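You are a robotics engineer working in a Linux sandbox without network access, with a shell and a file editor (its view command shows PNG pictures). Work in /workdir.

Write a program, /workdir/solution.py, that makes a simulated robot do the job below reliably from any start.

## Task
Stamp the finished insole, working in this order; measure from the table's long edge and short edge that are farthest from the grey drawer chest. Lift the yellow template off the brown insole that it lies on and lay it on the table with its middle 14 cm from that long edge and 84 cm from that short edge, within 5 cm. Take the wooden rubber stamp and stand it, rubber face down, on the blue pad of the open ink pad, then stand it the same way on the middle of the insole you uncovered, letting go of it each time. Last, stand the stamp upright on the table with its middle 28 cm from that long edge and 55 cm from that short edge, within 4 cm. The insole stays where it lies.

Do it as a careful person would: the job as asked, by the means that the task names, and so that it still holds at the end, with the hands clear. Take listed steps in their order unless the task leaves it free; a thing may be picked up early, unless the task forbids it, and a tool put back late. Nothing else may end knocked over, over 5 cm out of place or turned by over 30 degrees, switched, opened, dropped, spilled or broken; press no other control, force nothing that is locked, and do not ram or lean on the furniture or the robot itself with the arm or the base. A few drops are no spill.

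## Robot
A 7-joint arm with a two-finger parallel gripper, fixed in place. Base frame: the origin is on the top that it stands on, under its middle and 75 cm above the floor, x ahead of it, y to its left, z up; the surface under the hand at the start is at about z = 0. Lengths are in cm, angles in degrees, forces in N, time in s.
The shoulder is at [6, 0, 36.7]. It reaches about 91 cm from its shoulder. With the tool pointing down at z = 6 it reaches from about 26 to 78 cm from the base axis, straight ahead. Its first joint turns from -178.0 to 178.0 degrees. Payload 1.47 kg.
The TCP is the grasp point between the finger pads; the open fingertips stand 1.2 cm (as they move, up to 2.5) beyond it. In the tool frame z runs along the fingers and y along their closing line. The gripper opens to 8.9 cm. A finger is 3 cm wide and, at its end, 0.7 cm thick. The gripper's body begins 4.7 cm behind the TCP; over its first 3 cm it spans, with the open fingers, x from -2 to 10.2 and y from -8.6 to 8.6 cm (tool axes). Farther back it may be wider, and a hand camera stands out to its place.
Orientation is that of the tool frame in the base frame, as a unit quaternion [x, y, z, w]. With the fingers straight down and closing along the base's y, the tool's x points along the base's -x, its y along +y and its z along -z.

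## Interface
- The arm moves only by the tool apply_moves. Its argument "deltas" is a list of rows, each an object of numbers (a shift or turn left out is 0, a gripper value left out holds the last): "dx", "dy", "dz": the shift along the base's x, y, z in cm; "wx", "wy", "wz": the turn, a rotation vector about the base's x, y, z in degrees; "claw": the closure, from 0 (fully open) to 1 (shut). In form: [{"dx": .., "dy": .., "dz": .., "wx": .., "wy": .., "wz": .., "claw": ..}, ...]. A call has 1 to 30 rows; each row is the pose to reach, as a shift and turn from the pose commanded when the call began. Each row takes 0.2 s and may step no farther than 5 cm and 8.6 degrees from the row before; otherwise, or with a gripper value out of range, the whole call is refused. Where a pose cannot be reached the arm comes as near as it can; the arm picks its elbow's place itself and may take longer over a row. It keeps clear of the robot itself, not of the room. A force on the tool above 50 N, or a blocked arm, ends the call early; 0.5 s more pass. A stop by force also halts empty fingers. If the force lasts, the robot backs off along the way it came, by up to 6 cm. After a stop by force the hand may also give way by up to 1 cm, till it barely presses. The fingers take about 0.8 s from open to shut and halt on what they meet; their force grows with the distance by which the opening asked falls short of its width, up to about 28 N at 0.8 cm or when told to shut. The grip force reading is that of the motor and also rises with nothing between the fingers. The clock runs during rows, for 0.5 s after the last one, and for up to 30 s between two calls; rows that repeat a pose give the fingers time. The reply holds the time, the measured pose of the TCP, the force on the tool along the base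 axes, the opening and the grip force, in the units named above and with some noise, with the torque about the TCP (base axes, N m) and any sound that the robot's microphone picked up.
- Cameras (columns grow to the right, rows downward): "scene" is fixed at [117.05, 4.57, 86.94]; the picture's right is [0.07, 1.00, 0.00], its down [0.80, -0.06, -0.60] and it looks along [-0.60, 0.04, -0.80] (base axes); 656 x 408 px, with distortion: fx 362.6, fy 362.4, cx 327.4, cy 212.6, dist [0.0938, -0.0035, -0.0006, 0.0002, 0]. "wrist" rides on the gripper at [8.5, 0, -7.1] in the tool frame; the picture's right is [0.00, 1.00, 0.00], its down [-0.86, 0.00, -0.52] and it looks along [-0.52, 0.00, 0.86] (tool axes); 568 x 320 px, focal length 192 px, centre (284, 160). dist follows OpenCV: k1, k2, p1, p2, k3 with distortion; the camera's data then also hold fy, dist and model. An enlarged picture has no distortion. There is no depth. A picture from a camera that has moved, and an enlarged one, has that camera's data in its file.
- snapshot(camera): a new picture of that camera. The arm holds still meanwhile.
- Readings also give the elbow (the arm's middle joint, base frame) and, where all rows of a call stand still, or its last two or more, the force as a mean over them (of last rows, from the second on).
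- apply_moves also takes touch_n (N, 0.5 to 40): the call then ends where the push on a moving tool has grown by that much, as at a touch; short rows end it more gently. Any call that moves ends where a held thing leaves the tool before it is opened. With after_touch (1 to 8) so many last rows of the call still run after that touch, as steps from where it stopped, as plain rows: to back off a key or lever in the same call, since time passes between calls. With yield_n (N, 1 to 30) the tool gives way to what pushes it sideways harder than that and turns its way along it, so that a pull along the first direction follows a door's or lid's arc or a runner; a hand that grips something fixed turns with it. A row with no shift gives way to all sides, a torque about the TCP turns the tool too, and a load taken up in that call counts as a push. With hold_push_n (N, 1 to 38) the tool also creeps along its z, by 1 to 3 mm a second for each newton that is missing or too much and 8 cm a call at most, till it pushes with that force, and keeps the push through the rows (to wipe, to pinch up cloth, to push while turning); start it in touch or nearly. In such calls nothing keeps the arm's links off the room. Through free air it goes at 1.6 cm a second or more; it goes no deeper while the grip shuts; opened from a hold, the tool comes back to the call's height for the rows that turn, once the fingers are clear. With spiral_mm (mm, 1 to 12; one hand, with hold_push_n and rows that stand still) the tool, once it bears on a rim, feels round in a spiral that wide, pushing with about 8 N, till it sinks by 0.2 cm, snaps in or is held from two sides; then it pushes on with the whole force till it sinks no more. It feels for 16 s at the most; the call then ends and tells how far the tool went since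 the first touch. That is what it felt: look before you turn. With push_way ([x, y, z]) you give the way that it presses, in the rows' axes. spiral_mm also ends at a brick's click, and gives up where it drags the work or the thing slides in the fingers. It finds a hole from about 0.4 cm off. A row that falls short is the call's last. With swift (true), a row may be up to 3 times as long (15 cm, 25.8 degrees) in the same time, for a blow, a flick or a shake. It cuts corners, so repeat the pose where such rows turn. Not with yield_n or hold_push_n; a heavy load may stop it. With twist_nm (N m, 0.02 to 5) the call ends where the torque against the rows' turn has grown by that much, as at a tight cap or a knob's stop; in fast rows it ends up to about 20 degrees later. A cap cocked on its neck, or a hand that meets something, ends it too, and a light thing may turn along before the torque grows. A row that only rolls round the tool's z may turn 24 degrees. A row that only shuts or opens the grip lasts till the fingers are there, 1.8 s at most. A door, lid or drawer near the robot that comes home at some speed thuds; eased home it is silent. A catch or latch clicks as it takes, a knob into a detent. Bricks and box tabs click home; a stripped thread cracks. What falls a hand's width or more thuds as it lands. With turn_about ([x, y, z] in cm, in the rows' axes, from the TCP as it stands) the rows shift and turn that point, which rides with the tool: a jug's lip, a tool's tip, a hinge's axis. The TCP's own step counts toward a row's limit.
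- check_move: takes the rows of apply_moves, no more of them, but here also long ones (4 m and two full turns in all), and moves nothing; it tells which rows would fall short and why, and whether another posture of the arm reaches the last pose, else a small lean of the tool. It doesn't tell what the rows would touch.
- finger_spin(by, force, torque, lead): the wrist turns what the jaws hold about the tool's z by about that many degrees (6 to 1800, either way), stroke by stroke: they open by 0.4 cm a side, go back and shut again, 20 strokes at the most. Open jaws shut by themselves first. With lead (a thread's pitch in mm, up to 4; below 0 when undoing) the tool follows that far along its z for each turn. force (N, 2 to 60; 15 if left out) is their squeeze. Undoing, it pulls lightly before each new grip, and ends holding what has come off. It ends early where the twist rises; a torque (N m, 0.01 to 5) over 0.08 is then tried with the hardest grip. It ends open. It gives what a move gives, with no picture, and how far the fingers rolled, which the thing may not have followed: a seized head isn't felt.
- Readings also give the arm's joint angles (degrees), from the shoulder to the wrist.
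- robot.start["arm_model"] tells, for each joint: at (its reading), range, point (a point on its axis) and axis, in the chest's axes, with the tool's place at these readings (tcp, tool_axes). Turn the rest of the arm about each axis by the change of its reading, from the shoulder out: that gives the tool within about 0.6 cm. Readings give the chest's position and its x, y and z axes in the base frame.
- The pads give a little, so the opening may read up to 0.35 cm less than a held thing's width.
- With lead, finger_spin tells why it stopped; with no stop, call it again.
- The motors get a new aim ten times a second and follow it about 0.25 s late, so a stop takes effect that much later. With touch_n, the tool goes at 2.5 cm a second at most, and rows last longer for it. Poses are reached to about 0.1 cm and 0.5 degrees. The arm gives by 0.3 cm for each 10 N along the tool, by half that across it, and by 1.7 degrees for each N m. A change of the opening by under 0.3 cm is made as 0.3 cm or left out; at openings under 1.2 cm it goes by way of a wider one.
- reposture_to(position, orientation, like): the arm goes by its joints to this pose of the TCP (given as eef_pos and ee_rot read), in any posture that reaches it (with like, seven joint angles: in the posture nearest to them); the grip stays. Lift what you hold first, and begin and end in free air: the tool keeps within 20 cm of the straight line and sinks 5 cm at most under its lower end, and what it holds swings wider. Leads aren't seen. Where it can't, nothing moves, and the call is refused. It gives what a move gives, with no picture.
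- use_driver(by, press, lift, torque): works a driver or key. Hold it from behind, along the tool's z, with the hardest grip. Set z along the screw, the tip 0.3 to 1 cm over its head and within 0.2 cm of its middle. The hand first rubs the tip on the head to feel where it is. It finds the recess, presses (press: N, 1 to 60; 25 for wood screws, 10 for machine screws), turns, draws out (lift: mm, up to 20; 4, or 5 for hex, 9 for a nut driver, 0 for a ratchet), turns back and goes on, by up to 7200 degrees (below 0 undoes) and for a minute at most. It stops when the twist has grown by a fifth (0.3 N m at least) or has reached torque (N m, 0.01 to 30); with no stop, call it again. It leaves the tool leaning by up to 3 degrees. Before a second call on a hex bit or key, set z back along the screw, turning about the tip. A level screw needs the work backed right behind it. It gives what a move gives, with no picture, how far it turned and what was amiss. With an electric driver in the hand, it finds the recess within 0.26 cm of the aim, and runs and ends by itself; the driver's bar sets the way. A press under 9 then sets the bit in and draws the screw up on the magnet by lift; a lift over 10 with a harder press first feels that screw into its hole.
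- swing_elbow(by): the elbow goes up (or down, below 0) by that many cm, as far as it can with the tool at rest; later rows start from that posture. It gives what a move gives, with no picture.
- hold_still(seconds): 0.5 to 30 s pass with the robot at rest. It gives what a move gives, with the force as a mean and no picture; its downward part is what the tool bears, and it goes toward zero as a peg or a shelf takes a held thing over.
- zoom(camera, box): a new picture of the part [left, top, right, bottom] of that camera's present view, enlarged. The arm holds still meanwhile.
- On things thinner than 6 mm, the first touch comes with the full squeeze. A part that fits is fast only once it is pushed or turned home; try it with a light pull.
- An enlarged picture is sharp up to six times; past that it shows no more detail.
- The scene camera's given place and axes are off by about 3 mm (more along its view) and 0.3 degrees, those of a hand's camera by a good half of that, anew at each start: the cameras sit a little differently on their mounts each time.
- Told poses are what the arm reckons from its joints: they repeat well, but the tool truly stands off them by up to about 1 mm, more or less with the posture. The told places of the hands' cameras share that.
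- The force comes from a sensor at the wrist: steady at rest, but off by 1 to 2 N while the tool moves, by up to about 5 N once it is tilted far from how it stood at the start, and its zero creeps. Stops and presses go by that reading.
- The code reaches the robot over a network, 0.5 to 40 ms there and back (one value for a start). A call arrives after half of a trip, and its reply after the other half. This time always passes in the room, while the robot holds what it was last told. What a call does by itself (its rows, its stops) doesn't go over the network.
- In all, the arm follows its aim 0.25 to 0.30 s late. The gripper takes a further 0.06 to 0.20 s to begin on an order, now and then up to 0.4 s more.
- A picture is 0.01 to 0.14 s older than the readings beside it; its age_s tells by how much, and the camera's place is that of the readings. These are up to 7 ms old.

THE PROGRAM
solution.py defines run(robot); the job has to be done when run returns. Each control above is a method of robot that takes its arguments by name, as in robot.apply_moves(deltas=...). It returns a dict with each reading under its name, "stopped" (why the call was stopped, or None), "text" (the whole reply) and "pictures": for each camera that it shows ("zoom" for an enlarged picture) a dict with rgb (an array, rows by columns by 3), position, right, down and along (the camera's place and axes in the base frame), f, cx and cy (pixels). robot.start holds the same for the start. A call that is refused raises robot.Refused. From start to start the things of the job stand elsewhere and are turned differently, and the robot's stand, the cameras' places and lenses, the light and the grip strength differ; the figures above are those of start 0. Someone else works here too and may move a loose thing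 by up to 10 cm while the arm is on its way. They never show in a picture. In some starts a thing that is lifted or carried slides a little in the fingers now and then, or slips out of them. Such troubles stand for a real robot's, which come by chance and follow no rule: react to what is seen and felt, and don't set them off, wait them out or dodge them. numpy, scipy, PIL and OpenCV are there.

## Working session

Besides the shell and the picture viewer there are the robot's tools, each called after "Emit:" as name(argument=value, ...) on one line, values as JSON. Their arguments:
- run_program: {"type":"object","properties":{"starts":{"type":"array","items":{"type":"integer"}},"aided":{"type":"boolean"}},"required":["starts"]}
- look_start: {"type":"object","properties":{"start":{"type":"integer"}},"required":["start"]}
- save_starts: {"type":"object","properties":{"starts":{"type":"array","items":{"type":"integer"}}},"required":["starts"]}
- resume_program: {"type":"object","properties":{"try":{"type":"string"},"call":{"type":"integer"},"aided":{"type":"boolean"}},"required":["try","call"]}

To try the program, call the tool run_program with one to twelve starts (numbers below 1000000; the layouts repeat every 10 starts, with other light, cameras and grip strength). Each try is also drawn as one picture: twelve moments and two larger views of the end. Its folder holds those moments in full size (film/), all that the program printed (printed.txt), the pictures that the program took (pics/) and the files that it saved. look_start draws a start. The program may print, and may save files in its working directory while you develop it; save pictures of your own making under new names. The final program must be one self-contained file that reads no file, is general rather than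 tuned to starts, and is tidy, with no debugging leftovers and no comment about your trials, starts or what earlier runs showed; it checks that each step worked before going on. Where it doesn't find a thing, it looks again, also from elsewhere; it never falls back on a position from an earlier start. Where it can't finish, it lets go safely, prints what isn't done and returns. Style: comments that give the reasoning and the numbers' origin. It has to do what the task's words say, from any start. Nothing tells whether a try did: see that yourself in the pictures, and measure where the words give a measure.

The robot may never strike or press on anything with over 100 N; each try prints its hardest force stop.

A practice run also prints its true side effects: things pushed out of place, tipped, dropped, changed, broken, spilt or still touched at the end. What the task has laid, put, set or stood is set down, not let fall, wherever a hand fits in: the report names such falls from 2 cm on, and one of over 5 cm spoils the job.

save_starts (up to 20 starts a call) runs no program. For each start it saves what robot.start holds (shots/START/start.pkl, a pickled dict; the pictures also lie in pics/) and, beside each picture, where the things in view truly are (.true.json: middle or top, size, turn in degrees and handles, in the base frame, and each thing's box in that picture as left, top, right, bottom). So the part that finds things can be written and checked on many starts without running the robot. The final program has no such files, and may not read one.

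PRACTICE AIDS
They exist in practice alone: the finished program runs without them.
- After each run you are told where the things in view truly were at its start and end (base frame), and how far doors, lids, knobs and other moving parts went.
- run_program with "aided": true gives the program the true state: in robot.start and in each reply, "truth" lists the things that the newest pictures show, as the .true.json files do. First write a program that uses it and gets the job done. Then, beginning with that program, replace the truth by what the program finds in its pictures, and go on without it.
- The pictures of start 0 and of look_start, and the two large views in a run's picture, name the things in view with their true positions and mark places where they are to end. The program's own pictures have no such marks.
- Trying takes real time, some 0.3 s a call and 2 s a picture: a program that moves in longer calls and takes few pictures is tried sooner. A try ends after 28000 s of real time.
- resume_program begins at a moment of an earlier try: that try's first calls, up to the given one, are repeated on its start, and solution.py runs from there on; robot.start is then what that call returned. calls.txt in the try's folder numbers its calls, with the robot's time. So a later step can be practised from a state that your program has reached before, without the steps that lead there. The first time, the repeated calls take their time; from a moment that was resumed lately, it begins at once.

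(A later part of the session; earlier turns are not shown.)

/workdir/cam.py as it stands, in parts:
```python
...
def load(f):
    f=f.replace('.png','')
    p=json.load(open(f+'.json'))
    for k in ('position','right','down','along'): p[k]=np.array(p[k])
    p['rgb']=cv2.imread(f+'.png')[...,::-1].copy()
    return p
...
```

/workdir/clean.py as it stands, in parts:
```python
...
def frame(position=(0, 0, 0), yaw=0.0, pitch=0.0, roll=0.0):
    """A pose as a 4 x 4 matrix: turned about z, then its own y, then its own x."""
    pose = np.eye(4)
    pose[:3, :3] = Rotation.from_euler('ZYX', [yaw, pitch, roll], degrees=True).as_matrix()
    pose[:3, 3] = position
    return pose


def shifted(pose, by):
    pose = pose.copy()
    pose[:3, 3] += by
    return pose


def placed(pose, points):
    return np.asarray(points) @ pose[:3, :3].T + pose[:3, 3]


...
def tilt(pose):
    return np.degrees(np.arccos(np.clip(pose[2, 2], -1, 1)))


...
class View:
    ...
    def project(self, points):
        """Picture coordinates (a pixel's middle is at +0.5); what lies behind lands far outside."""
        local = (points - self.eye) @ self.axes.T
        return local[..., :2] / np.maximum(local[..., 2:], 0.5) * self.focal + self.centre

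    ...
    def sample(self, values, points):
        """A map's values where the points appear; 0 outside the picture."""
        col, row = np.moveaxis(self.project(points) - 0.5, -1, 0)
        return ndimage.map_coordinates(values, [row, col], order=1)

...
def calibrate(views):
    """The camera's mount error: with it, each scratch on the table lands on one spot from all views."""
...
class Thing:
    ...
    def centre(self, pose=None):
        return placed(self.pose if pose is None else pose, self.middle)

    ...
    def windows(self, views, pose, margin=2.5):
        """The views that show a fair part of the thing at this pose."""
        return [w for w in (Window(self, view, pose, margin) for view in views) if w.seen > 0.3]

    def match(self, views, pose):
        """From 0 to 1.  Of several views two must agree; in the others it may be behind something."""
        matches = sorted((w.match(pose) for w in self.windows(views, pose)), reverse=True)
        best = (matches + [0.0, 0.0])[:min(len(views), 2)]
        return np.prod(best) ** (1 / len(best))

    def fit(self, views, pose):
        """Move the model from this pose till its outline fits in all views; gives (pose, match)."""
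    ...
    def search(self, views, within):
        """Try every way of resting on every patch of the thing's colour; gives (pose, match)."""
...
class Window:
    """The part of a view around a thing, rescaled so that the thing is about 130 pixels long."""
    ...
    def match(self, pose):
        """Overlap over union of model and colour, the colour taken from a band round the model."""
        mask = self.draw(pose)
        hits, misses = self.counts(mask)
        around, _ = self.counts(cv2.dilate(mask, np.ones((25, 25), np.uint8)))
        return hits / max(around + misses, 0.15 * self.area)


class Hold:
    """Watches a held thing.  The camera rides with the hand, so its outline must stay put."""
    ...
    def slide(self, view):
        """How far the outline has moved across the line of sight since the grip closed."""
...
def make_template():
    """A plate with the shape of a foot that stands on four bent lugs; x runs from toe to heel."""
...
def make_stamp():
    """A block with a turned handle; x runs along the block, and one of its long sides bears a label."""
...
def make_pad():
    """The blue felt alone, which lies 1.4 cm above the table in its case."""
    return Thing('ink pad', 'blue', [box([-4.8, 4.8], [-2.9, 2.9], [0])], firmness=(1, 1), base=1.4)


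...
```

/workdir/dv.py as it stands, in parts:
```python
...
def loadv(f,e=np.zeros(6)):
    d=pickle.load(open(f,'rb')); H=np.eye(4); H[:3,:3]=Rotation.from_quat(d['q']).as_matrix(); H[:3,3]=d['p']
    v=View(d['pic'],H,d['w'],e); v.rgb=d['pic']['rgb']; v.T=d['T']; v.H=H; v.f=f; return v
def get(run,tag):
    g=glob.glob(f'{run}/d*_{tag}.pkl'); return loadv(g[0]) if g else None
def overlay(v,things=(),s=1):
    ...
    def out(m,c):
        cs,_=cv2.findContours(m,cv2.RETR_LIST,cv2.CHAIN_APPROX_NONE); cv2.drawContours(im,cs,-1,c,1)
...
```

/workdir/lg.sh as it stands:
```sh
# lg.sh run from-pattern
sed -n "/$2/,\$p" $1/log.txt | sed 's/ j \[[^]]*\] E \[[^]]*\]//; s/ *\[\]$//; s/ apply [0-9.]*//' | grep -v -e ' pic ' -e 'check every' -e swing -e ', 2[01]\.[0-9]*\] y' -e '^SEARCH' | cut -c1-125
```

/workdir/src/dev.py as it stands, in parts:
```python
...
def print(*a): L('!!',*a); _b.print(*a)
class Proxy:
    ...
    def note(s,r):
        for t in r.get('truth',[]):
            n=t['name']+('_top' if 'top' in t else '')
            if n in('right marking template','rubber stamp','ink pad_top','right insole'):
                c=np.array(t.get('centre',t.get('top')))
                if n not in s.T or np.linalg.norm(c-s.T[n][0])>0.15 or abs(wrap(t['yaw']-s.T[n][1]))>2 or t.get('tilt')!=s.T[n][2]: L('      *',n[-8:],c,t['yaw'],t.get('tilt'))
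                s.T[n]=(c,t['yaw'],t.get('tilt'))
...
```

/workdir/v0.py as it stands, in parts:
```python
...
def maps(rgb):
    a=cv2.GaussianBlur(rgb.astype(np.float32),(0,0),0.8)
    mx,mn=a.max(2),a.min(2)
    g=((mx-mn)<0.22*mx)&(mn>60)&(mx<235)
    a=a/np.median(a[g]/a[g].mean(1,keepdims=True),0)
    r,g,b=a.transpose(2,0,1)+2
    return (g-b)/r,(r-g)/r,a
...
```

```bash
cd /workdir && python3 sc.py runs/016_*; n=$(grep -n "ink pad was moved" runs/016_start20/log.txt | head -1 | cut -d: -f1); sed -n "$((n-42)),$((n+95))p" runs/016_start20/log.txt | sed 's/ j \[[^]]*\] E \[[^]]*\]//; s/ *\[\]$//; s/ apply [0-9.]*//' | grep -v -e 'check every' -e swing | cut -c1-150
```

```text
016_start20 tpl 0.9 F2 Ey[ -2 -16] ink pad was moved stamp slid in the #79 pad_top moved 3.7 #81 stopped in row 4: the held thing left the tool; the commande #81 pad_top moved 2.6 stamp slipped out stamp slid in the PAD(0.5 z5.3 t0) INS(0.2 z4.6 t4) END(0.7 z3.9 t0)
016_start22 tpl 0.6 F3 Ey[-2 -6] stamp slid in the PAD(0.2 z5.3 t0) INS(0.1 z4.6 t4) END(0.4 z3.9 t0)
016_start24 tpl 0.9 F2 Ey[ -5 -12] #29 stopped in row 3: the held thing left the tool; the commande template slipped PAD(0.1 z5.3 t0) INS(0.4 z4.6 t4) END(0.9 z3.9 t0)
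016_start25 tpl 0.9 F4 Ey[-2 -5] ink pad was moved PAD(0.4 z5.3 t0) INS(0.6 z4.6 t4) stamp slid in the END(1.0 z3.9 t0)
016_start26 tpl 1.1 F6 Ey[ -2 -16] template slid in #32 stopped in row 5: the held thing left the tool; the commande template slipped #54 stopped in row 2: the held thing left the tool; the commande template slipped #121 stopped in row 4: the held thing left the tool; the commande #121 stamp tilt 91 stamp slipped out PAD(0.3 z5.3 t0) INS(0.6 z4.6 t4) END(1.0 z3.9 t0)
016_start27 tpl 1.0 F3 Ey[-2 -8] PAD(0.3 z5.3 t0) INS(0.9 z4.6 t4) END(0.9 z3.9 t0)
016_start28 tpl 0.7 F3 Ey[ -2 -11] #29 stopped in row 3: the held thing left the tool; the commande template slipped template slid in template slid in #67 stopped in row 1: the held thing left the tool; the commande template slipped #84 stopped in row 3: the held thing left the tool; the commande template slipped PAD(0.3 z5.3 t0) INS(0.2 z4.6 t4) END(0.4 z3.9 t0)
016_start30 tpl 0.8 F4 Ey[ -3 -24] template slid in template slid in PAD(0.1 z5.3 t0) #139 take failed #164 stamp tilt 31 stamp slid in the #178 er stamp fell 1.0 stamp slid in the stamp slid in the INS(0.3 z4.6 t4) END(0.7 z3.9 t0)
  #45 pic 13
  #46 [43.0, 22.26, 21.02] y303 l15 F [-0.1, 0.2, 0.2] w 8.88 0.1
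  #47 pic 14
UPDATE ('template', '[30.32 21.59  0.68] ypr[123.   0.  -1.] tilt 1', 0.94)
BRING ('done', 'template', np.float64(0.24))
  #48 [39.87, 21.13, 25.38] y254 l15 F [-0.2, 0.3, -0.1] w 8.88 0.0
  #49 [37.22, 20.25, 29.11] y213 l15 F [0.2, 0.2, -0.1] w 8.88 0.0
  #50 pic 15
FIND_INSOLE [47.76 19.18  0.8 ] ypr[91.  0.  0.] tilt 0
  #51 [61.14, 26.63, 20.96] y196 l15 F [-0.3, 0.4, 0.1] w 8.88 0.0
  #52 pic 16
  #53 [67.19, 5.54, 21.05] y196 l15 F [0.0, 0.4, -0.1] w 8.88 0.1
  #54 pic 17
UPDATE ('stamp', '[70.38 17.89  3.87] ypr[121.   0.  -0.] tilt 0', 0.83)
PLAN ('[70.4 17.9  6.2] y180 l0', '[56.58 -5.19  5.26] ypr[-98.  -0.   0.] tilt 0')
  #56 [67.16, 5.55, 21.03] y196 l15 F [-0.1, 0.4, -0.1] w 6.21 0.0
  #57 [70.32, 17.87, 20.99] y180 l0 F [-0.2, 0.3, 0.0] w 6.21 0.0
  #58 [70.4, 17.95, 12.12] y180 l0 F [-0.1, 0.3, -0.2] w 6.21 0.0
  #59 pic 18
MATCH ('stamp', 0.85)
  #60 [70.36, 17.93, 6.16] y180 l0 F [-0.1, 0.3, 0.1] w 6.21 0.1
  #61 [70.37, 17.94, 6.19] y180 l0 F [0.1, 0.3, 0.1] w 2.61 28.4
      * er stamp [70.4 17.9  3.9] -56.0 1
TAKE (True, '[70.37 17.93  3.86] ypr[121.   0.  -0.] tilt 0')
  #62 pic 19
  #63 [70.29, 17.94, 10.05] y180 l0 F [-0.1, 0.1, -0.5] w 2.61 28.0
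      * er stamp [70.3 17.9  7.7] -56.0 1
  #64 pic 20
SLIDE 0.06
MATCH ('ink pad', 0.1)
SEARCH ('ink pad', '[57.06 -4.85  1.44] ypr[82. -0. -0.] tilt 0', 0.21)
MATCH ('ink pad', 0.1)
UPDATE ('ink pad', '[56.58 -5.2   1.41] ypr[82.  0. -0.] tilt 0', 0.1)
  #65 [67.28, 15.36, 10.22] y200 l0 F [0.0, 0.3, -0.1] w 2.61 27.6
      * er stamp [67.4 15.3  7.9] -36.0 1
  #66 pic 21
SLIDE 0.14
MATCH ('ink pad', 0.55)
SEARCH ('ink pad', '[56.71 -4.77  1.42] ypr[78. -0. -0.] tilt 0', 0.6)
MATCH ('ink pad', 0.6)
UPDATE ('ink pad', '[56.72 -4.88  1.41] ypr[78. -0.  0.] tilt 0', 0.6)
!! The ink pad was moved.
  #67 [67.32, 15.24, 10.05] y200 l0 F [0.0, 0.5, 0.0] w 2.61 27.9
      * er stamp [67.4 15.2  7.7] -36.0 1
  #68 pic 22
SLIDE 0.09
MATCH ('ink pad', 0.58)
SEARCH ('ink pad', '[56.88 -4.81  1.42] ypr[79. -0. -0.] tilt 0', 0.59)
MATCH ('ink pad', 0.58)
UPDATE ('ink pad', '[56.72 -4.88  1.41] ypr[78. -0.  0.] tilt 0', 0.58)
  #69 [64.22, 12.71, 10.11] y220 l0 F [-0.3, 0.5, -0.4] w 2.61 27.8
      * er stamp [64.3 12.7  7.8] -17.0 1
  #70 pic 23
SLIDE 0.13
  #71 [61.4, 9.92, 10.07] y239 l0 F [-0.3, 0.6, -0.3] w 2.61 27.9
      * er stamp [61.5  9.9  7.8] 3.0 1
  #72 pic 24
SLIDE 0.13
  #73 [59.34, 6.65, 10.13] y259 l1 F [-0.2, 0.7, -0.3] w 2.07 28.2
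      * er stamp [59.6  6.9  4.1] 11.0 6
  #74 pic 25
SLIDE 1.50
!! The stamp slid in the fingers.
  #75 [59.28, 6.59, 11.12] y259 l1 F [0.1, 0.3, -0.3] w 2.07 27.4
      * er stamp [59.5  6.8  5.1] 11.0 6
  #76 pic 26
  #77 [57.98, 3.11, 11.09] y278 l1 F [-0.1, 0.6, -0.4] w 2.07 28.3
      * er stamp [58.1  3.4  5.1] 31.0 6
  #78 pic 27
  #79 [57.19, -0.76, 11.07] y297 l0 F [-0.3, 0.7, -0.1] w 2.07 27.7
      * er stamp [57.2 -0.4  5.1] 50.0 6
      *  pad_top [56.  -9.1  1.4] 76.0 None
  #80 pic 28
  #81 [56.71, -4.97, 11.06] y317 l1 F [0.0, 0.6, 0.1] w 0.0 20.8  stopped in row 4: the held thing left the tool; the commanded pose is now the measur
      * er stamp [56.7 -2.5  3.9] 67.0 0
      *  pad_top [ 55.4 -11.6   1.4] 70.0 None
!! The stamp slipped out of the fingers.
  #82 [56.7, -4.99, 11.06] y317 l1 F [0.2, 0.4, 0.3] w 6.15 0.0
  #83 [56.65, -4.94, 17.15] y317 l1 F [-0.1, 0.4, 0.0] w 6.15 0.1
  #84 [55.02, -1.47, 20.9] y274 l4 F [-0.2, 0.3, 0.3] w 6.15 0.0
  #85 [53.22, 2.66, 21.09] y224 l10 F [0.0, 0.2, 0.1] w 6.15 0.0
  #86 [51.47, 6.56, 20.96] y174 l15 F [-0.3, 0.2, 0.2] w 6.15 0.1
  #87 pic 29
  #88 [49.26, -15.29, 20.99] y175 l15 F [-0.6, 0.4, 0.2] w 6.15 0.0
  #89 pic 30
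UPDATE ('stamp', '[56.67 -2.26  3.86] ypr[-111.    0.   -0.] tilt 0', 0.89)
UPDATE ('ink pad', '[ 55.36 -11.07   1.41] ypr[68. -0.  0.] tilt 0', 0.89)
PLAN ('[56.9 -2.4  6.3] y160 l45', '[ 55.36 -11.08   5.26] ypr[-112.    0.   -0.] tilt 0')
  #91 [49.25, -15.26, 21.0] y175 l15 F [0.0, 0.4, 0.2] w 6.15 0.1
  #92 [53.01, -0.9, 20.98] y160 l45 F [0.2, 0.4, 0.4] w 6.15 0.0
  #93 [52.93, -0.94, 10.54] y160 l45 F [-0.1, 0.6, 0.3] w 6.15 0.0
  #94 pic 31
MATCH ('stamp', 0.85)
  #95 [56.98, -2.45, 6.29] y160 l45 F [0.0, 0.6, 0.3] w 6.15 0.1
  #96 [56.98, -2.45, 6.29] y160 l45 F [-0.1, 0.2, 0.6] w 2.64 28.1
      * er stamp [56.7 -2.4  3.9] 67.0 1
TAKE (True, '[56.7  -2.34  3.9 ] ypr[-111.    0.   -0.] tilt 0')
  #97 pic 32
  #98 [56.95, -2.41, 10.09] y160 l45 F [0.0, 0.5, -0.1] w 2.64 27.5
      * er stamp [56.7 -2.4  7.7] 67.0 1
  #99 pic 33
SLIDE 0.00
  #100 [53.97, -4.97, 10.23] y160 l45 F [-0.1, 0.6, 0.0] w 2.49 27.3
      * er stamp [53.7 -4.9  6.1] 54.0 0
  #101 pic 34
SLIDE 0.19
!! The stamp slid in the fingers.
  #102 [53.92, -5.01, 11.23] y160 l45 F [-0.2, 0.5, -0.2] w 2.49 28.0
      * er stamp [53.6 -4.9  7.1] 54.0 0
  #103 pic 35
  #104 [53.57, -7.87, 11.11] y159 l45 F [0.1, 0.6, -0.2] w 2.49 28.2
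      * er stamp [53.2 -7.8  7. ] 54.0 0
  #105 pic 36
  #106 [55.66, -11.23, 11.21] y158 l45 F [-0.2, 0.5, -0.1] w 2.49 27.9
      * er stamp [ 55.4 -11.1   7.1] 53.0 1
  #107 pic 37
  #108 [55.71, -11.28, 9.38] y158 l46 F [-0.1, 0.6, 0.8] w 2.49 27.8  stopped in row 8: the force on the tool changed by as much as was asked; the com
      * er stamp [ 55.4 -11.1   5.3] 52.0 0
  #109 [55.65, -11.25, 9.39] y158 l46 F [-0.5, 0.5, 1.2] w 2.49 27.8  stopped in row 2: the force on the tool changed by as much as was asked; the com
  #110 [55.65, -11.25, 9.38] y158 l46 F [-0.1, 0.4, 0.3] w 6.15 0.1
  #111 [51.65, -9.62, 13.58] y158 l45 F [0.1, 0.4, 0.4] w 6.15 0.1
  #112 [51.52, 0.95, 20.99] y167 l15 F [0.1, 0.0, 0.4] w 6.15 0.2
  #114 pic 38
  #115 [46.7, -20.49, 21.04] y167 l15 F [-0.1, 0.2, 0.4] w 6.15 0.1
  #116 pic 39
UPDATE ('stamp', '[ 55.31 -10.92   5.27] ypr[-126.    0.   -1.] tilt 1', 0.77)
SEARCH ('ink pad', '[ 55.46 -11.46   1.4 ] ypr[71.  0.  0.] tilt 0', 0.69)
UPDATE ('ink pad', '[ 55.43 -11.42   1.41] ypr[71. -0. -0.] tilt 0', 0.69)
BRING ('done', 'stamp', np.float64(1.47))
  #117 [46.73, -20.27, 21.06] y167 l15 F [0.1, 0.2, 0.4] w 6.15 0.1
  #118 pic 40
  #119 [51.36, 1.22, 20.91] y167 l15 F [0.1, 0.6, 0.3] w 6.15 0.0
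  #120 pic 41
UPDATE ('stamp', '[ 55.37 -10.89   5.29] ypr[-124.    0.   -1.] tilt 1', 0.78)
```

```bash
cd /workdir && n=$(grep -n "#131 " runs/016_start30/log.txt | head -1 | cut -d: -f1); sed -n "$((n-4)),$((n+125))p" runs/016_start30/log.txt | sed 's/ j \[[^]]*\] E \[[^]]*\]//; s/ *\[\]$//; s/ apply [0-9.]*//' | grep -v -e 'check every' -e swing -e ', 2[01]\.[0-9]*\] y' | cut -c1-120; python3 - <<'EOF'
import sys,re; sys.path.insert(0,'/workdir')
import os; os.chdir('/workdir')
from dv import *
ims=[]
for run,ks in (('016_start20',range(20,24)),):
  for k in ks:
    v=loadv(f'runs/{run}/d{k:03d}_pic.pkl')
    pad=make_pad(); c,yaw,_=v.T['ink pad_top']; pad.pose=frame(c,yaw)
    w=Window(pad,v,pad.pose,2.5)
    im=overlay(v,[(pad,pad.pose)]); cv2.putText(im,'%d seen %.2f m %.2f'%(k,w.seen,w.match(pad.pose)),(5,20),0,0.6,(0,0,255),2)
    ims.append(im)
cv2.imwrite('view/pad.png',np.vstack([np.hstack(ims[:2]),np.hstack(ims[2:4])]))
EOF
```

```text
SEARCH ('ink pad', '[56.77 -5.67  1.4 ] ypr[82.  0. -0.] tilt 0', 0.68)
UPDATE ('ink pad', '[56.77 -5.67  1.4 ] ypr[82.  0. -0.] tilt 0', 0.68)
BRING ('done', 'stamp', np.float64(0.73))
  #131 pic 40
  #133 pic 41
SEARCH ('stamp', '[56.29 -5.71  3.01] ypr[169.   1. 100.] tilt 100', 0.77)
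UPDATE ('stamp', '[56.29 -5.71  3.01] ypr[169.   1. 100.] tilt 100', 0.78)
PLAN ('[57.1 -1.7  3.9] y79 l65', '[ 52.   -18.     3.96] ypr[149.   0.   5.] tilt 5')
  #139 [58.15, 3.64, 6.38] y79 l65 F [-0.1, 3.3, 1.3] w 6.16 0.0
  #140 pic 42
MATCH ('stamp', 0.5)
TAKE (False, '[56.29 -5.71  3.01] ypr[169.   1. 100.] tilt 100')
  #141 [58.12, 3.6, 6.35] y79 l65 F [-0.1, 3.1, 0.8] w 6.16 0.1
  #142 [59.1, 8.97, 8.93] y79 l65 F [0.2, 3.2, 0.3] w 6.16 0.1
  #147 pic 43
  #149 pic 44
SEARCH ('stamp', '[56.39 -5.74  3.16] ypr[171.   2. 100.] tilt 100', 0.78)
UPDATE ('stamp', '[56.39 -5.74  3.16] ypr[171.   2. 100.] tilt 100', 0.79)
PLAN ('[57.  -2.1  4.3] y81 l50', '[ 52.   -18.     3.96] ypr[128.   0.   5.] tilt 5')
  #155 [57.7, 2.45, 8.2] y81 l50 F [0.4, 3.2, 0.9] w 6.16 0.0
  #156 pic 45
MATCH ('stamp', 0.66)
  #157 [56.81, -2.51, 4.64] y81 l50 F [0.0, 2.4, 0.7] w 6.16 0.1
  #158 [56.83, -2.5, 4.67] y81 l50 F [0.2, 2.1, 1.1] w 2.81 21.6
      * er stamp [56.3 -5.4  5.3] 81.0 1
TAKE (True, '[56.25 -6.08  3.53] ypr[171.   2. 100.] tilt 100')
  #159 pic 46
  #160 [56.78, -2.52, 6.82] y81 l50 F [0.1, 2.6, 0.1] w 2.81 21.8
      * er stamp [56.3 -5.4  7.4] 81.0 0
  #161 pic 47
SLIDE 0.06
  #162 [54.49, -4.71, 7.89] y74 l34 F [0.4, 1.6, 0.1] w 2.81 21.7
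      * er stamp [53.6 -7.6  7.7] 74.0 15
  #163 pic 48
SLIDE 0.15
  #164 [52.46, -7.07, 9.71] y67 l18 F [0.2, 1.1, -0.4] w 2.81 22.0
      * er stamp [51.3 -9.7  8.6] 68.0 31
  #165 pic 49
SLIDE 0.26
  #166 [51.03, -9.71, 10.84] y60 l2 F [-0.2, 0.1, -0.4] w 2.81 21.9
      * er stamp [ 49.8 -11.8   9.1] 60.0 47
  #167 pic 50
SLIDE 0.32
  #168 [50.4, -12.6, 11.64] y54 l13 F [-0.2, -0.4, -0.7] w 2.81 22.3
      * er stamp [ 49.3 -14.1   9.3] 55.0 63
      * er stamp [ 49.3 -14.1   9.1] 54.0 65
  #170 pic 51
SLIDE 0.19
  #171 [50.46, -15.68, 11.85] y47 l29 F [-0.7, -0.9, -0.8] w 2.81 22.3
      * er stamp [ 49.7 -16.4   8.9] 48.0 81
  #172 pic 52
SLIDE 0.32
  #173 [50.92, -18.94, 11.36] y40 l45 F [-1.2, -1.0, -0.8] w 2.81 22.3
      * er stamp [ 50.7 -19.    8.2] -140.0 96
  #175 pic 53
SLIDE 0.45
!! The stamp slid in the fingers.
  #176 [50.92, -18.95, 6.44] y40 l45 F [-1.5, -1.2, -0.8] w 2.81 22.0
      * er stamp [ 50.7 -19.1   3.3] -138.0 96
  #177 [50.9, -18.94, 6.43] y40 l45 F [-1.3, -1.2, -1.0] w 2.81 21.9
  #178 [50.9, -18.94, 6.42] y40 l45 F [-1.4, -1.2, -0.6] w 6.2 0.0
      * er stamp [ 50.4 -19.2   2.3] -141.0 109
  #179 [47.62, -21.65, 10.72] y40 l45 F [-1.4, -1.2, -0.1] w 6.2 0.0
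  #184 pic 54
  #186 pic 55
SEARCH ('stamp', '[ 50.31 -19.26   2.48] ypr[  43.   67. -180.] tilt 113', 0.79)
UPDATE ('stamp', '[ 50.31 -19.26   2.48] ypr[  43.   67. -180.] tilt 113', 0.7)
PLAN ('[ 48.1 -21.3   3.2] y222 l35', '[ 50.  -19.    4.6] ypr[100.  18.  -0.] tilt 18')
  #191 [45.66, -23.65, 8.12] y222 l35 F [-0.7, -1.3, -0.4] w 6.2 0.0
  #192 pic 56
MATCH ('stamp', 0.77)
  #193 [48.07, -21.22, 3.27] y222 l35 F [-0.7, -1.0, -0.6] w 6.2 0.1
  #194 [48.03, -21.19, 3.29] y222 l35 F [-0.8, -1.1, -0.4] w 2.69 21.6
TAKE (True, '[ 50.32 -19.11   2.5 ] ypr[  43.   67. -180.] tilt 113')
  #195 pic 57
  #196 [48.04, -21.22, 7.15] y222 l35 F [-0.9, -1.1, -1.2] w 2.69 22.0
      * er stamp [ 50.3 -19.2   6.2] -143.0 109
  #197 pic 58
SLIDE 0.00
  #198 [48.28, -21.06, 7.93] y209 l24 F [-0.5, -0.5, -0.5] w 2.69 21.4
      * er stamp [ 50.8 -19.8   6.4] -164.0 99
  #199 pic 59
SLIDE 0.00
  #200 [48.58, -20.96, 8.7] y195 l13 F [0.0, -0.3, -0.5] w 2.69 21.7
      * er stamp [ 51.  -20.4   6.7] 51.0 88
  #201 pic 60
SLIDE 0.26
  #202 [48.65, -20.84, 9.74] y182 l3 F [0.2, -0.2, -0.3] w 2.69 21.5
      * er stamp [ 50.7 -20.8   7.3] 10.0 77
  #203 pic 61
SLIDE 0.47
!! The stamp slid in the fingers.
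  #204 [48.7, -20.82, 4.96] y182 l3 F [0.0, 0.0, 0.2] w 2.69 21.9
      * er stamp [ 50.8 -20.8   3.1] 132.0 92
  #205 [48.67, -20.85, 4.89] y181 l3 F [-0.5, 0.2, 1.2] w 2.69 21.3
      * er stamp [ 50.8 -20.8   3. ] 140.0 93
  #206 [48.65, -20.84, 4.86] y181 l3 F [-0.1, 0.0, 0.1] w 6.16 0.0
      * er stamp [ 50.  -20.8   2.3] 176.0 109
  #207 [48.19, -20.8, 10.8] y181 l4 F [-0.3, 0.0, -0.1] w 6.16 0.1
  #210 pic 62
```

View /workdir/view/pad.png

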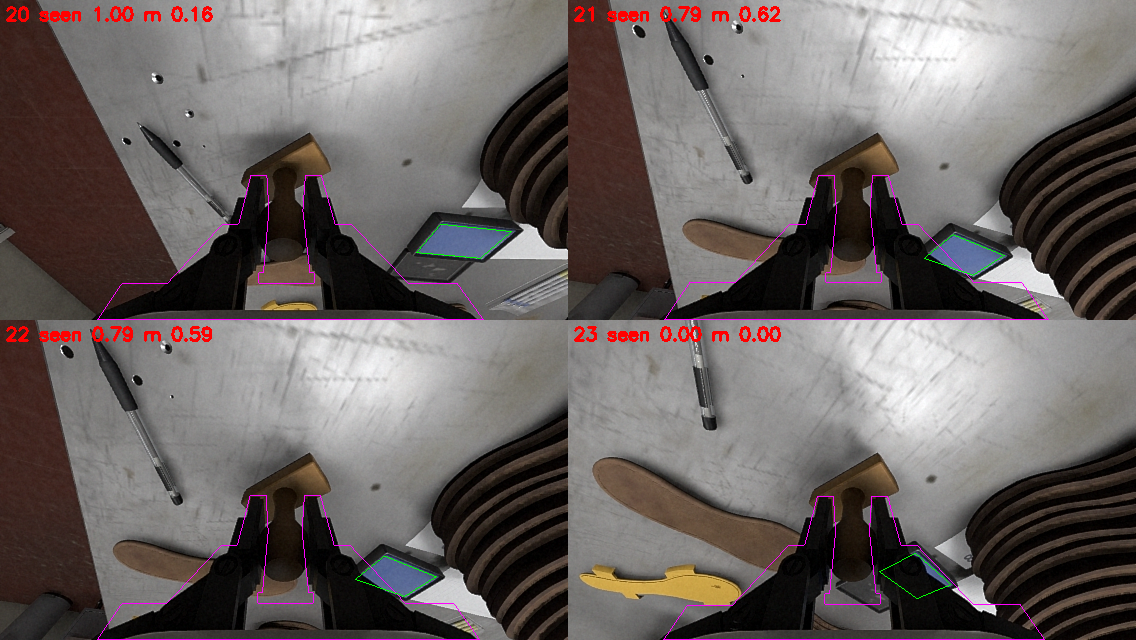

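```bash
cd /workdir && grep -n -e "pic 3[89]" -e "pic 4[0-5]" -e "#12[5-9] " -e "#13[0-3] " -e "UPDATE ('stamp" runs/016_start30/log.txt | sed 's/ j \[[^]]*\] E \[[^]]*\]//' | cut -c1-130 | head -24; cat > t_one.py <<'EOF'
import sys,re; sys.path.insert(0,'/workdir')
from dv import *
run=sys.argv[1]; ks=[int(k) for k in sys.argv[2:]]
vs=[loadv(f'runs/{run}/d{k:03d}_pic.pkl') for k in range(4)]; e=calibrate(vs)
vs=[loadv(f'runs/{run}/d{k:03d}_pic.pkl',e) for k in ks]
st=make_stamp(); c,yaw,t=vs[-1].T['er stamp'] if 'er stamp' in vs[-1].T else vs[-1].T['rubber stamp']
st.base=c[2]-3.85; true=frame([c[0],c[1],st.base],yaw)
p,m=st.fit(vs,true); print('true',c,yaw,st.match(vs,true),'fit',st.centre(p).round(1),tilt(p).round(),m,[round(w.match(p),2) for w in st.windows(vs,p)])
q,m=st.search(vs,lambda pl:np.linalg.norm(pl-c)<20); print('search',st.centre(q).round(1),tilt(q).round(),m,[round(w.match(q),2) for w in st.windows(vs,q)])
rows=[]
for v in vs:
    u=v.project(np.array(c)).astype(int); x0,y0=max(u[0]-60,0),max(u[1]-50,0); s=3
    cr=lambda im:cv2.resize(im[y0*s:(y0+100)*s,x0*s:(x0+120)*s],(360,300))
    mm=cv2.cvtColor(cv2.resize(((v.maps['wood']+1)*127).astype(np.uint8),None,fx=s,fy=s,interpolation=0),cv2.COLOR_GRAY2BGR)
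    rows.append(np.hstack([cr(overlay(v,[],s)),cr(mm),cr(overlay(v,[(st,p)],s)),cr(overlay(v,[(st,q)],s))]))
cv2.imwrite('view/one.png',np.vstack(rows))
EOF
python3 t_one.py 016_start30 40 41
```

```text
141:UPDATE ('stamp', '[70.35 17.59  3.86] ypr[122.   0.  -0.] tilt 0', 0.78)
201:  #125 apply 176.7 [49.73, -14.84, 21.05] y186 l14 F [-0.3, -0.3, 0.3] w 6.16 0.1   []
202:  #126 apply 177.7 [49.08, -15.73, 20.95] y174 l15 F [-0.1, -0.2, 0.1] w 6.16 0.0   []
203:  #127 pic 38
204:  #128 apply 179.8 [51.48, 6.19, 21.03] y174 l15 F [0.1, -0.4, -0.2] w 6.16 0.1   []
205:  #129 pic 39
207:UPDATE ('stamp', '[56.46 -5.5   5.35] ypr[-96.   0.  -4.] tilt 4', 0.72)
211:  #130 apply 184.5 [51.28, 6.09, 21.04] y174 l15 F [-0.4, -0.2, 0.0] w 6.16 0.1   []
212:  #131 pic 40
213:  #132 apply 186.6 [48.87, -15.83, 20.99] y174 l15 F [-0.2, -0.7, 0.3] w 6.16 0.0   []
214:  #133 pic 41
216:UPDATE ('stamp', '[56.29 -5.71  3.01] ypr[169.   1. 100.] tilt 100', 0.78)
224:  #140 pic 42
233:  #147 pic 43
235:  #149 pic 44
237:UPDATE ('stamp', '[56.39 -5.74  3.16] ypr[171.   2. 100.] tilt 100', 0.79)
245:  #156 pic 45
298:UPDATE ('stamp', '[ 50.31 -19.26   2.48] ypr[  43.   67. -180.] tilt 113', 0.7)
340:UPDATE ('stamp', '[ 49.96 -21.06   2.34] ypr[  -4.   70. -180.] tilt 110', 0.73)
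400:UPDATE ('stamp', '[ 50.06 -21.96   3.89] ypr[97.  0. -1.] tilt 1', 0.78)
475:UPDATE ('stamp', '[47.79 18.69  4.79] ypr[95. -2. -1.] tilt 3', 0.9)
482:UPDATE ('stamp', '[47.77 18.67  4.81] ypr[95. -3. -1.] tilt 3', 0.9)
530:UPDATE ('stamp', '[59.42  6.28  3.87] ypr[101.   0.  -1.] tilt 1', 0.75)
true [56.5 -5.4  5.3] 84.0 0.7143820555204624 fit [56.4 -5.6  5.3] 2.0 0.752324206040597 [0.73, 0.72]
search [56.3 -5.7  3. ] 100.0 0.7697387977516823 [0.67, 0.9]
```

View /workdir/view/one.png

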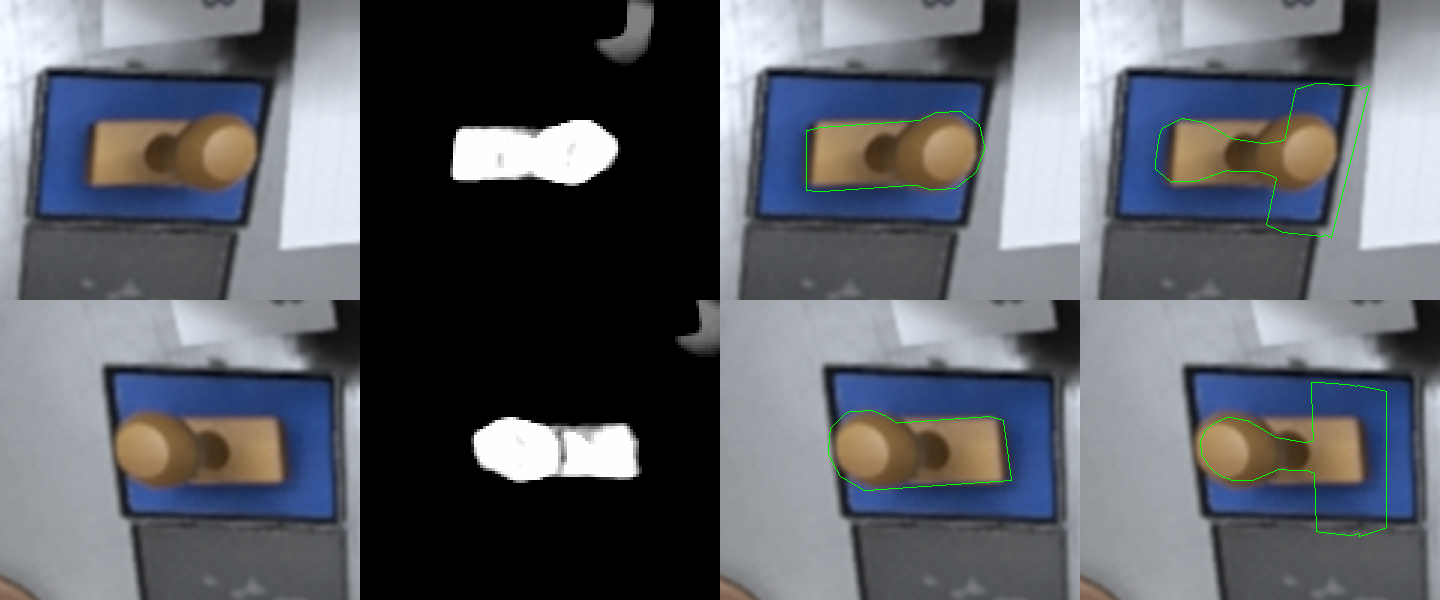

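```bash
cd /workdir && cat > t_lab.py <<'EOF'
import sys,re; sys.path.insert(0,'/workdir')
from dv import *
import random
random.seed(1)
fall=[];side=[]
for f in sorted(glob.glob('runs/01[3-6]_*/d*_pic.pkl')):
    d=pickle.load(open(f,'rb')); T=d['T'].get('rubber stamp')
    if T is None or d['p'][2]<19 or d['p'][2]>23: continue
    c,yaw,t=T
    pos=np.array(d['pic']['position']); 
    if np.linalg.norm((pos-c)[:2])>16: continue
    (fall if t and t>60 else side).append(f)
print(len(fall),len(side))
ims=[]
for f in random.sample(fall,min(12,len(fall)))+random.sample(side,12):
    v=loadv(f); c=v.T['rubber stamp'][0]; u=v.project(np.array(c)).astype(int); x0,y0=np.clip(u[0]-40,0,488),np.clip(u[1]-40,0,240)
    a=cv2.resize(v.rgb[y0:y0+80,x0:x0+80,::-1],(200,200),interpolation=cv2.INTER_CUBIC)
    w=np.dstack([(v.maps[k][y0:y0+80,x0:x0+80]>0)*255 for k in('blue','table','wood')]).astype(np.uint8)
    ims.append(np.hstack([a,cv2.resize(w,(200,200),interpolation=0)]))
while len(ims)%4: ims.append(ims[0]*0)
cv2.imwrite('view/lab.png',np.vstack([np.hstack(ims[i:i+4]) for i in range(0,len(ims),4)]))
EOF
python3 t_lab.py
```

```text
38 255
```

View /workdir/view/lab.png

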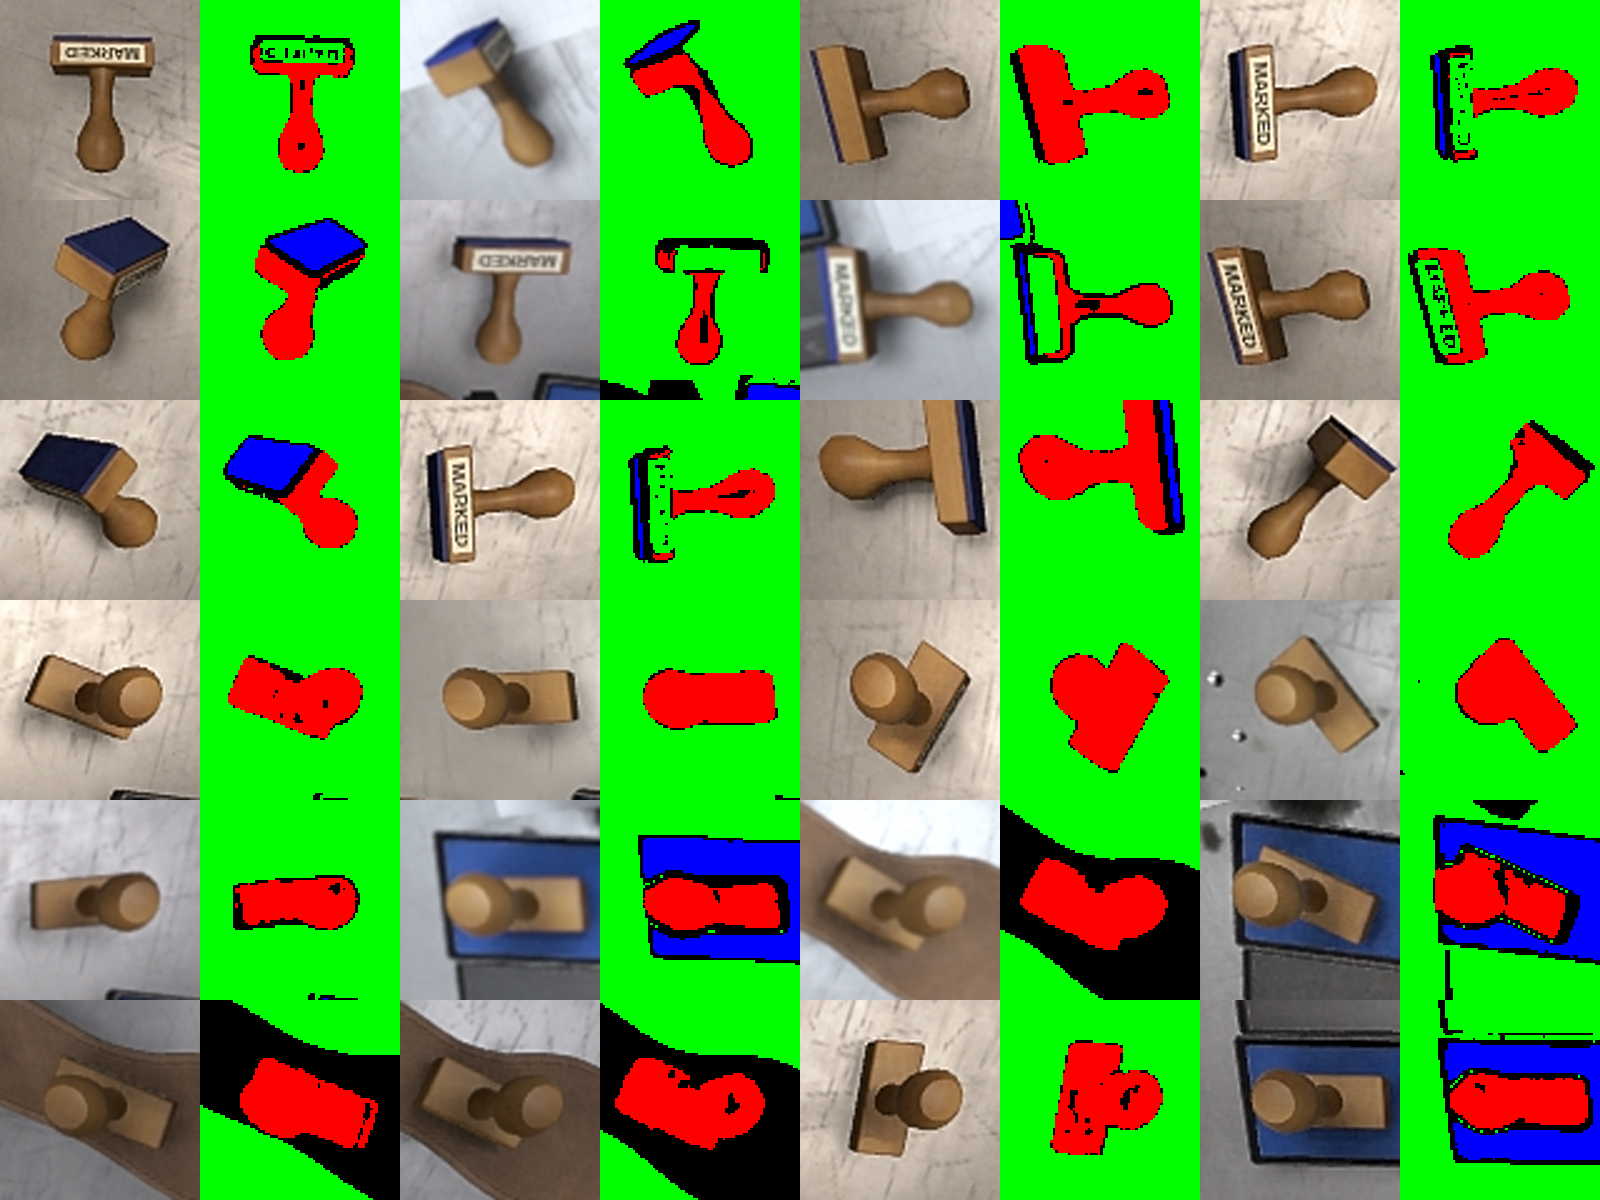

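```bash
cd /workdir && nproc && cat > t_amb.py <<'EOF'
import sys,re; sys.path.insert(0,'/workdir')
from dv import *
from multiprocessing import Pool
cv2.setNumThreads(1)
def job(run):
    vs=[loadv(f'{run}/d{k:03d}_pic.pkl') for k in range(4)]; e=calibrate(vs); pics=[]; out=[]; seen=set()
    for l in open(run+'/log.txt'):
        m=re.match(r'  #\d+ pic (\d+)',l)
        if m: pics.append(int(m[1]))
        if l.startswith("UPDATE ('stamp'") and tuple(pics[-2:]) not in seen:
            seen.add(tuple(pics[-2:]))
            vs=[loadv(f'{run}/d{k:03d}_pic.pkl',e) for k in pics[-2:]]
            c,yaw,t=vs[-1].T['rubber stamp']; r=[]
            for rest in make_stamp().rests:
                st=make_stamp(); st.rests=(rest,)
                p,m=st.search(vs,lambda pl:np.linalg.norm(pl-c)<12)
                r.append((m,tilt(p),np.linalg.norm(st.centre(p)-c)) if p is not None else (0,0,9))
            out.append((run[5:],pics[-2],t,c[2],r))
    return out
if __name__=='__main__':
    with Pool(4) as p: R=sum(p.map(job,sorted(glob.glob('runs/01[3-6]_*'))),[])
    pickle.dump(R,open('view/amb.pk','wb'))
    up=[];dn=[]
    for run,k,t,z,r in R:
        u=max([m for m,tl,_ in r if tl<30],default=0); f=max([m for m,tl,_ in r if tl>=30],default=0)
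        (up if (t or 0)<30 else dn).append((round(u-f,2),round(u,2),round(f,2),run,k,z))
    print(len(up),len(dn)); 
    for x in sorted(up)[:12]: print('up',*x)
    print('lowest upright',sorted(x[1] for x in up)[:8])
    for x in sorted(dn)[::-1][:20]: print('dn',*x)
EOF
time python3 t_amb.py
```

```text
2
124 17
up -0.03 0.75 0.78 015_start30 28 5.3
up -0.02 0.75 0.77 016_start30 40 5.3
up -0.02 0.76 0.78 016_start30 43 5.3
up -0.01 0.76 0.77 016_start30 38 5.3
up 0.0 0.79 0.78 015_start30 66 5.3
up 0.0 0.79 0.79 015_start30 64 5.3
up 0.0 0.81 0.8 016_start30 102 3.9
up 0.02 0.82 0.8 015_start30 90 3.9
up 0.03 0.82 0.79 015_start32 52 3.9
up 0.04 0.8 0.76 016_start24 34 5.3
up 0.05 0.84 0.78 015_start26 58 3.9
up 0.06 0.81 0.75 016_start24 36 5.3
lowest upright [np.float64(0.75), np.float64(0.75), np.float64(0.76), np.float64(0.76), np.float64(0.79), np.float64(0.79), np.float64(0.8), np.float64(0.81)]
dn -0.28 0.53 0.81 016_start30 62 2.3
dn -0.33 0.62 0.96 014_start21 90 1.4
dn -0.33 0.46 0.79 016_start30 54 2.3
dn -0.34 0.57 0.9 014_start21 6 2.3
dn -0.36 0.61 0.97 014_start21 87 1.4
dn -0.36 0.57 0.93 014_start21 65 2.3
dn -0.37 0.6 0.97 014_start21 92 1.4
dn -0.37 0.6 0.97 013_start21 43 1.4
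dn -0.37 0.59 0.96 013_start21 6 1.4
dn -0.37 0.39 0.76 016_start26 34 1.4
dn -0.38 0.4 0.78 015_start30 36 1.7
dn -0.4 0.4 0.81 016_start26 36 1.4
dn -0.42 0.52 0.94 014_start21 43 1.4
dn -0.42 0.52 0.94 014_start21 40 1.4
dn -0.42 0.52 0.94 014_start21 37 1.4
dn -0.42 0.52 0.94 014_start21 34 1.4
dn -0.43 0.51 0.94 014_start21 31 1.4
real	3m3.013s
user	5m41.454s
sys	0m2.171s
```

```bash
cd /workdir && cat > t_sl2.py <<'EOF'
import sys,re; sys.path.insert(0,'/workdir')
from dv import *
def carries(run):
    cur=None; out=[]; last=None
    for l in open(run+'/log.txt'):
        m=re.match(r"TAKE \(True, '\[(.*?)\] ypr\[(.*?)\]",l)
        if m: cur=[np.array(m[1].split(),float),np.array(m[2].split(),float),[]]; out.append(cur)
        m=re.match(r'  #\d+ pic (\d+)',l)
        if m and cur:
            d=pickle.load(open(f'{run}/d{int(m[1]):03d}_pic.pkl','rb'))
            if d['p'][2]>18 or d['w']>8 or 5.9<d['w']<6.4: cur=None
            else: cur[2].append(int(m[1]))
    return out
def seqs(pattern):
  for run in sorted(glob.glob(pattern)):
    for c,ypr,ks in carries(run):
        vs=[loadv(f'{run}/d{k:03d}_pic.pkl') for k in ks]
        if len(vs)<2: continue
        w=[pickle.load(open(v.f,'rb'))['w'] for v in vs]
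        th=make_template() if w[0]>5 else make_stamp()
        P=frame((0,0,0),*ypr); th.pose=shifted(P,c-th.centre(P))
        name='right marking template' if w[0]>5 else 'rubber stamp'
        rel=[placed(np.linalg.inv(v.H),v.T[name][0]) for v in vs]
        yield run,ks,vs,w,th,rel
if __name__=='__main__':
    R=[]
    for run,ks,vs,w,th,rel in seqs('runs/01[3-6]_*'):
        h=Hold(th,vs[0],vs[0].H); h2=Hold(th,vs[0],vs[0].H)
        for i in range(1,len(vs)):
            h2.first=vs[i-1]
            R.append((th.name,run[5:],ks[i],round(np.linalg.norm(rel[i]-rel[i-1]),1),round(np.linalg.norm(rel[i]-rel[0]),1),round(h.slide(vs[i]),2),round(h2.slide(vs[i]),2),round(w[i]-w[i-1],2)))
            if np.linalg.norm(rel[i]-rel[0])>0.75: break
    for n in('stamp','template'):
        r=[x for x in R if x[0]==n]; ok=[x for x in r if x[4]<=0.75]
        print(n,len(ok),'first',sorted(x[5] for x in ok)[-10:],'\n consecutive',sorted(x[6] for x in ok)[-10:])
        for x in r:
            if x[4]>0.75 or x[6]>0.27: print('  ',*x[1:])
EOF
python3 t_sl2.py | sed 's/np.float64//g'
```

```text
stamp 479 first [(0.41), (0.43), (0.44), (0.47), (0.49), (0.52), (0.52), (0.52), (0.54), (0.54)] 
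 consecutive [(0.29), (0.3), (0.3), (0.31), (0.32), (0.33), (0.33), (0.35), (0.42), (0.47)]
   013_start21 16 0.1 0.1 0.26 0.33 0.0
   015_start25 29 0.1 0.2 0.39 0.29 0.0
   015_start25 38 1.0 1.0 0.15 0.15 0.0
   015_start25 57 1.6 1.6 1.03 1.03 -0.06
   015_start25 64 0.2 0.2 0.29 0.32 -0.03
   015_start28 33 2.6 2.6 0.34 0.34 -0.15
   015_start30 53 0.1 0.1 0.41 0.33 0.0
   016_start20 25 3.8 3.8 1.56 1.59 -0.54
   016_start20 34 1.7 1.7 0.19 0.07 -0.15
   016_start25 47 1.4 1.4 0.6 0.6 0.0
   016_start25 55 0.1 0.0 0.33 0.35 -0.05
   016_start26 48 0.2 0.3 0.38 0.42 0.0
   016_start28 57 0.0 0.1 0.24 0.28 0.0
   016_start30 53 0.0 0.2 0.47 0.47 0.0
   016_start30 69 0.1 0.1 0.3 0.3 0.0
   016_start30 70 0.1 0.0 0.37 0.31 0.0
   016_start30 71 0.1 0.1 0.14 0.3 0.0
template 79 first [(0.35), (0.36), (0.36), (0.36), (0.39), (0.39), (0.39), (0.39), (0.41), (0.48)] 
 consecutive [(0.16), (0.18), (0.22), (0.24), (0.25), (0.25), (0.25), (0.28), (0.36), (0.39)]
   015_start25 11 1.0 1.2 0.4 0.45 -0.08
   015_start25 16 1.3 1.3 0.97 0.97 -0.11
   015_start28 8 1.8 1.8 0.77 0.77 -0.09
   015_start28 25 3.4 3.4 1.41 1.32 -0.05
   015_start31 12 1.0 1.0 0.63 0.63 -0.32
   016_start20 8 0.4 0.4 0.36 0.36 0.0
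   016_start26 8 0.8 0.8 0.46 0.46 0.0
   016_start28 12 1.3 1.3 0.5 0.5 -0.04
   016_start28 17 3.1 3.1 1.35 1.35 -0.13
   016_start30 8 0.8 0.8 0.4 0.4 -0.31
   016_start30 13 0.7 0.7 0.39 0.39 -0.15
   016_start30 18 0.4 0.4 0.28 0.28 -0.23
```

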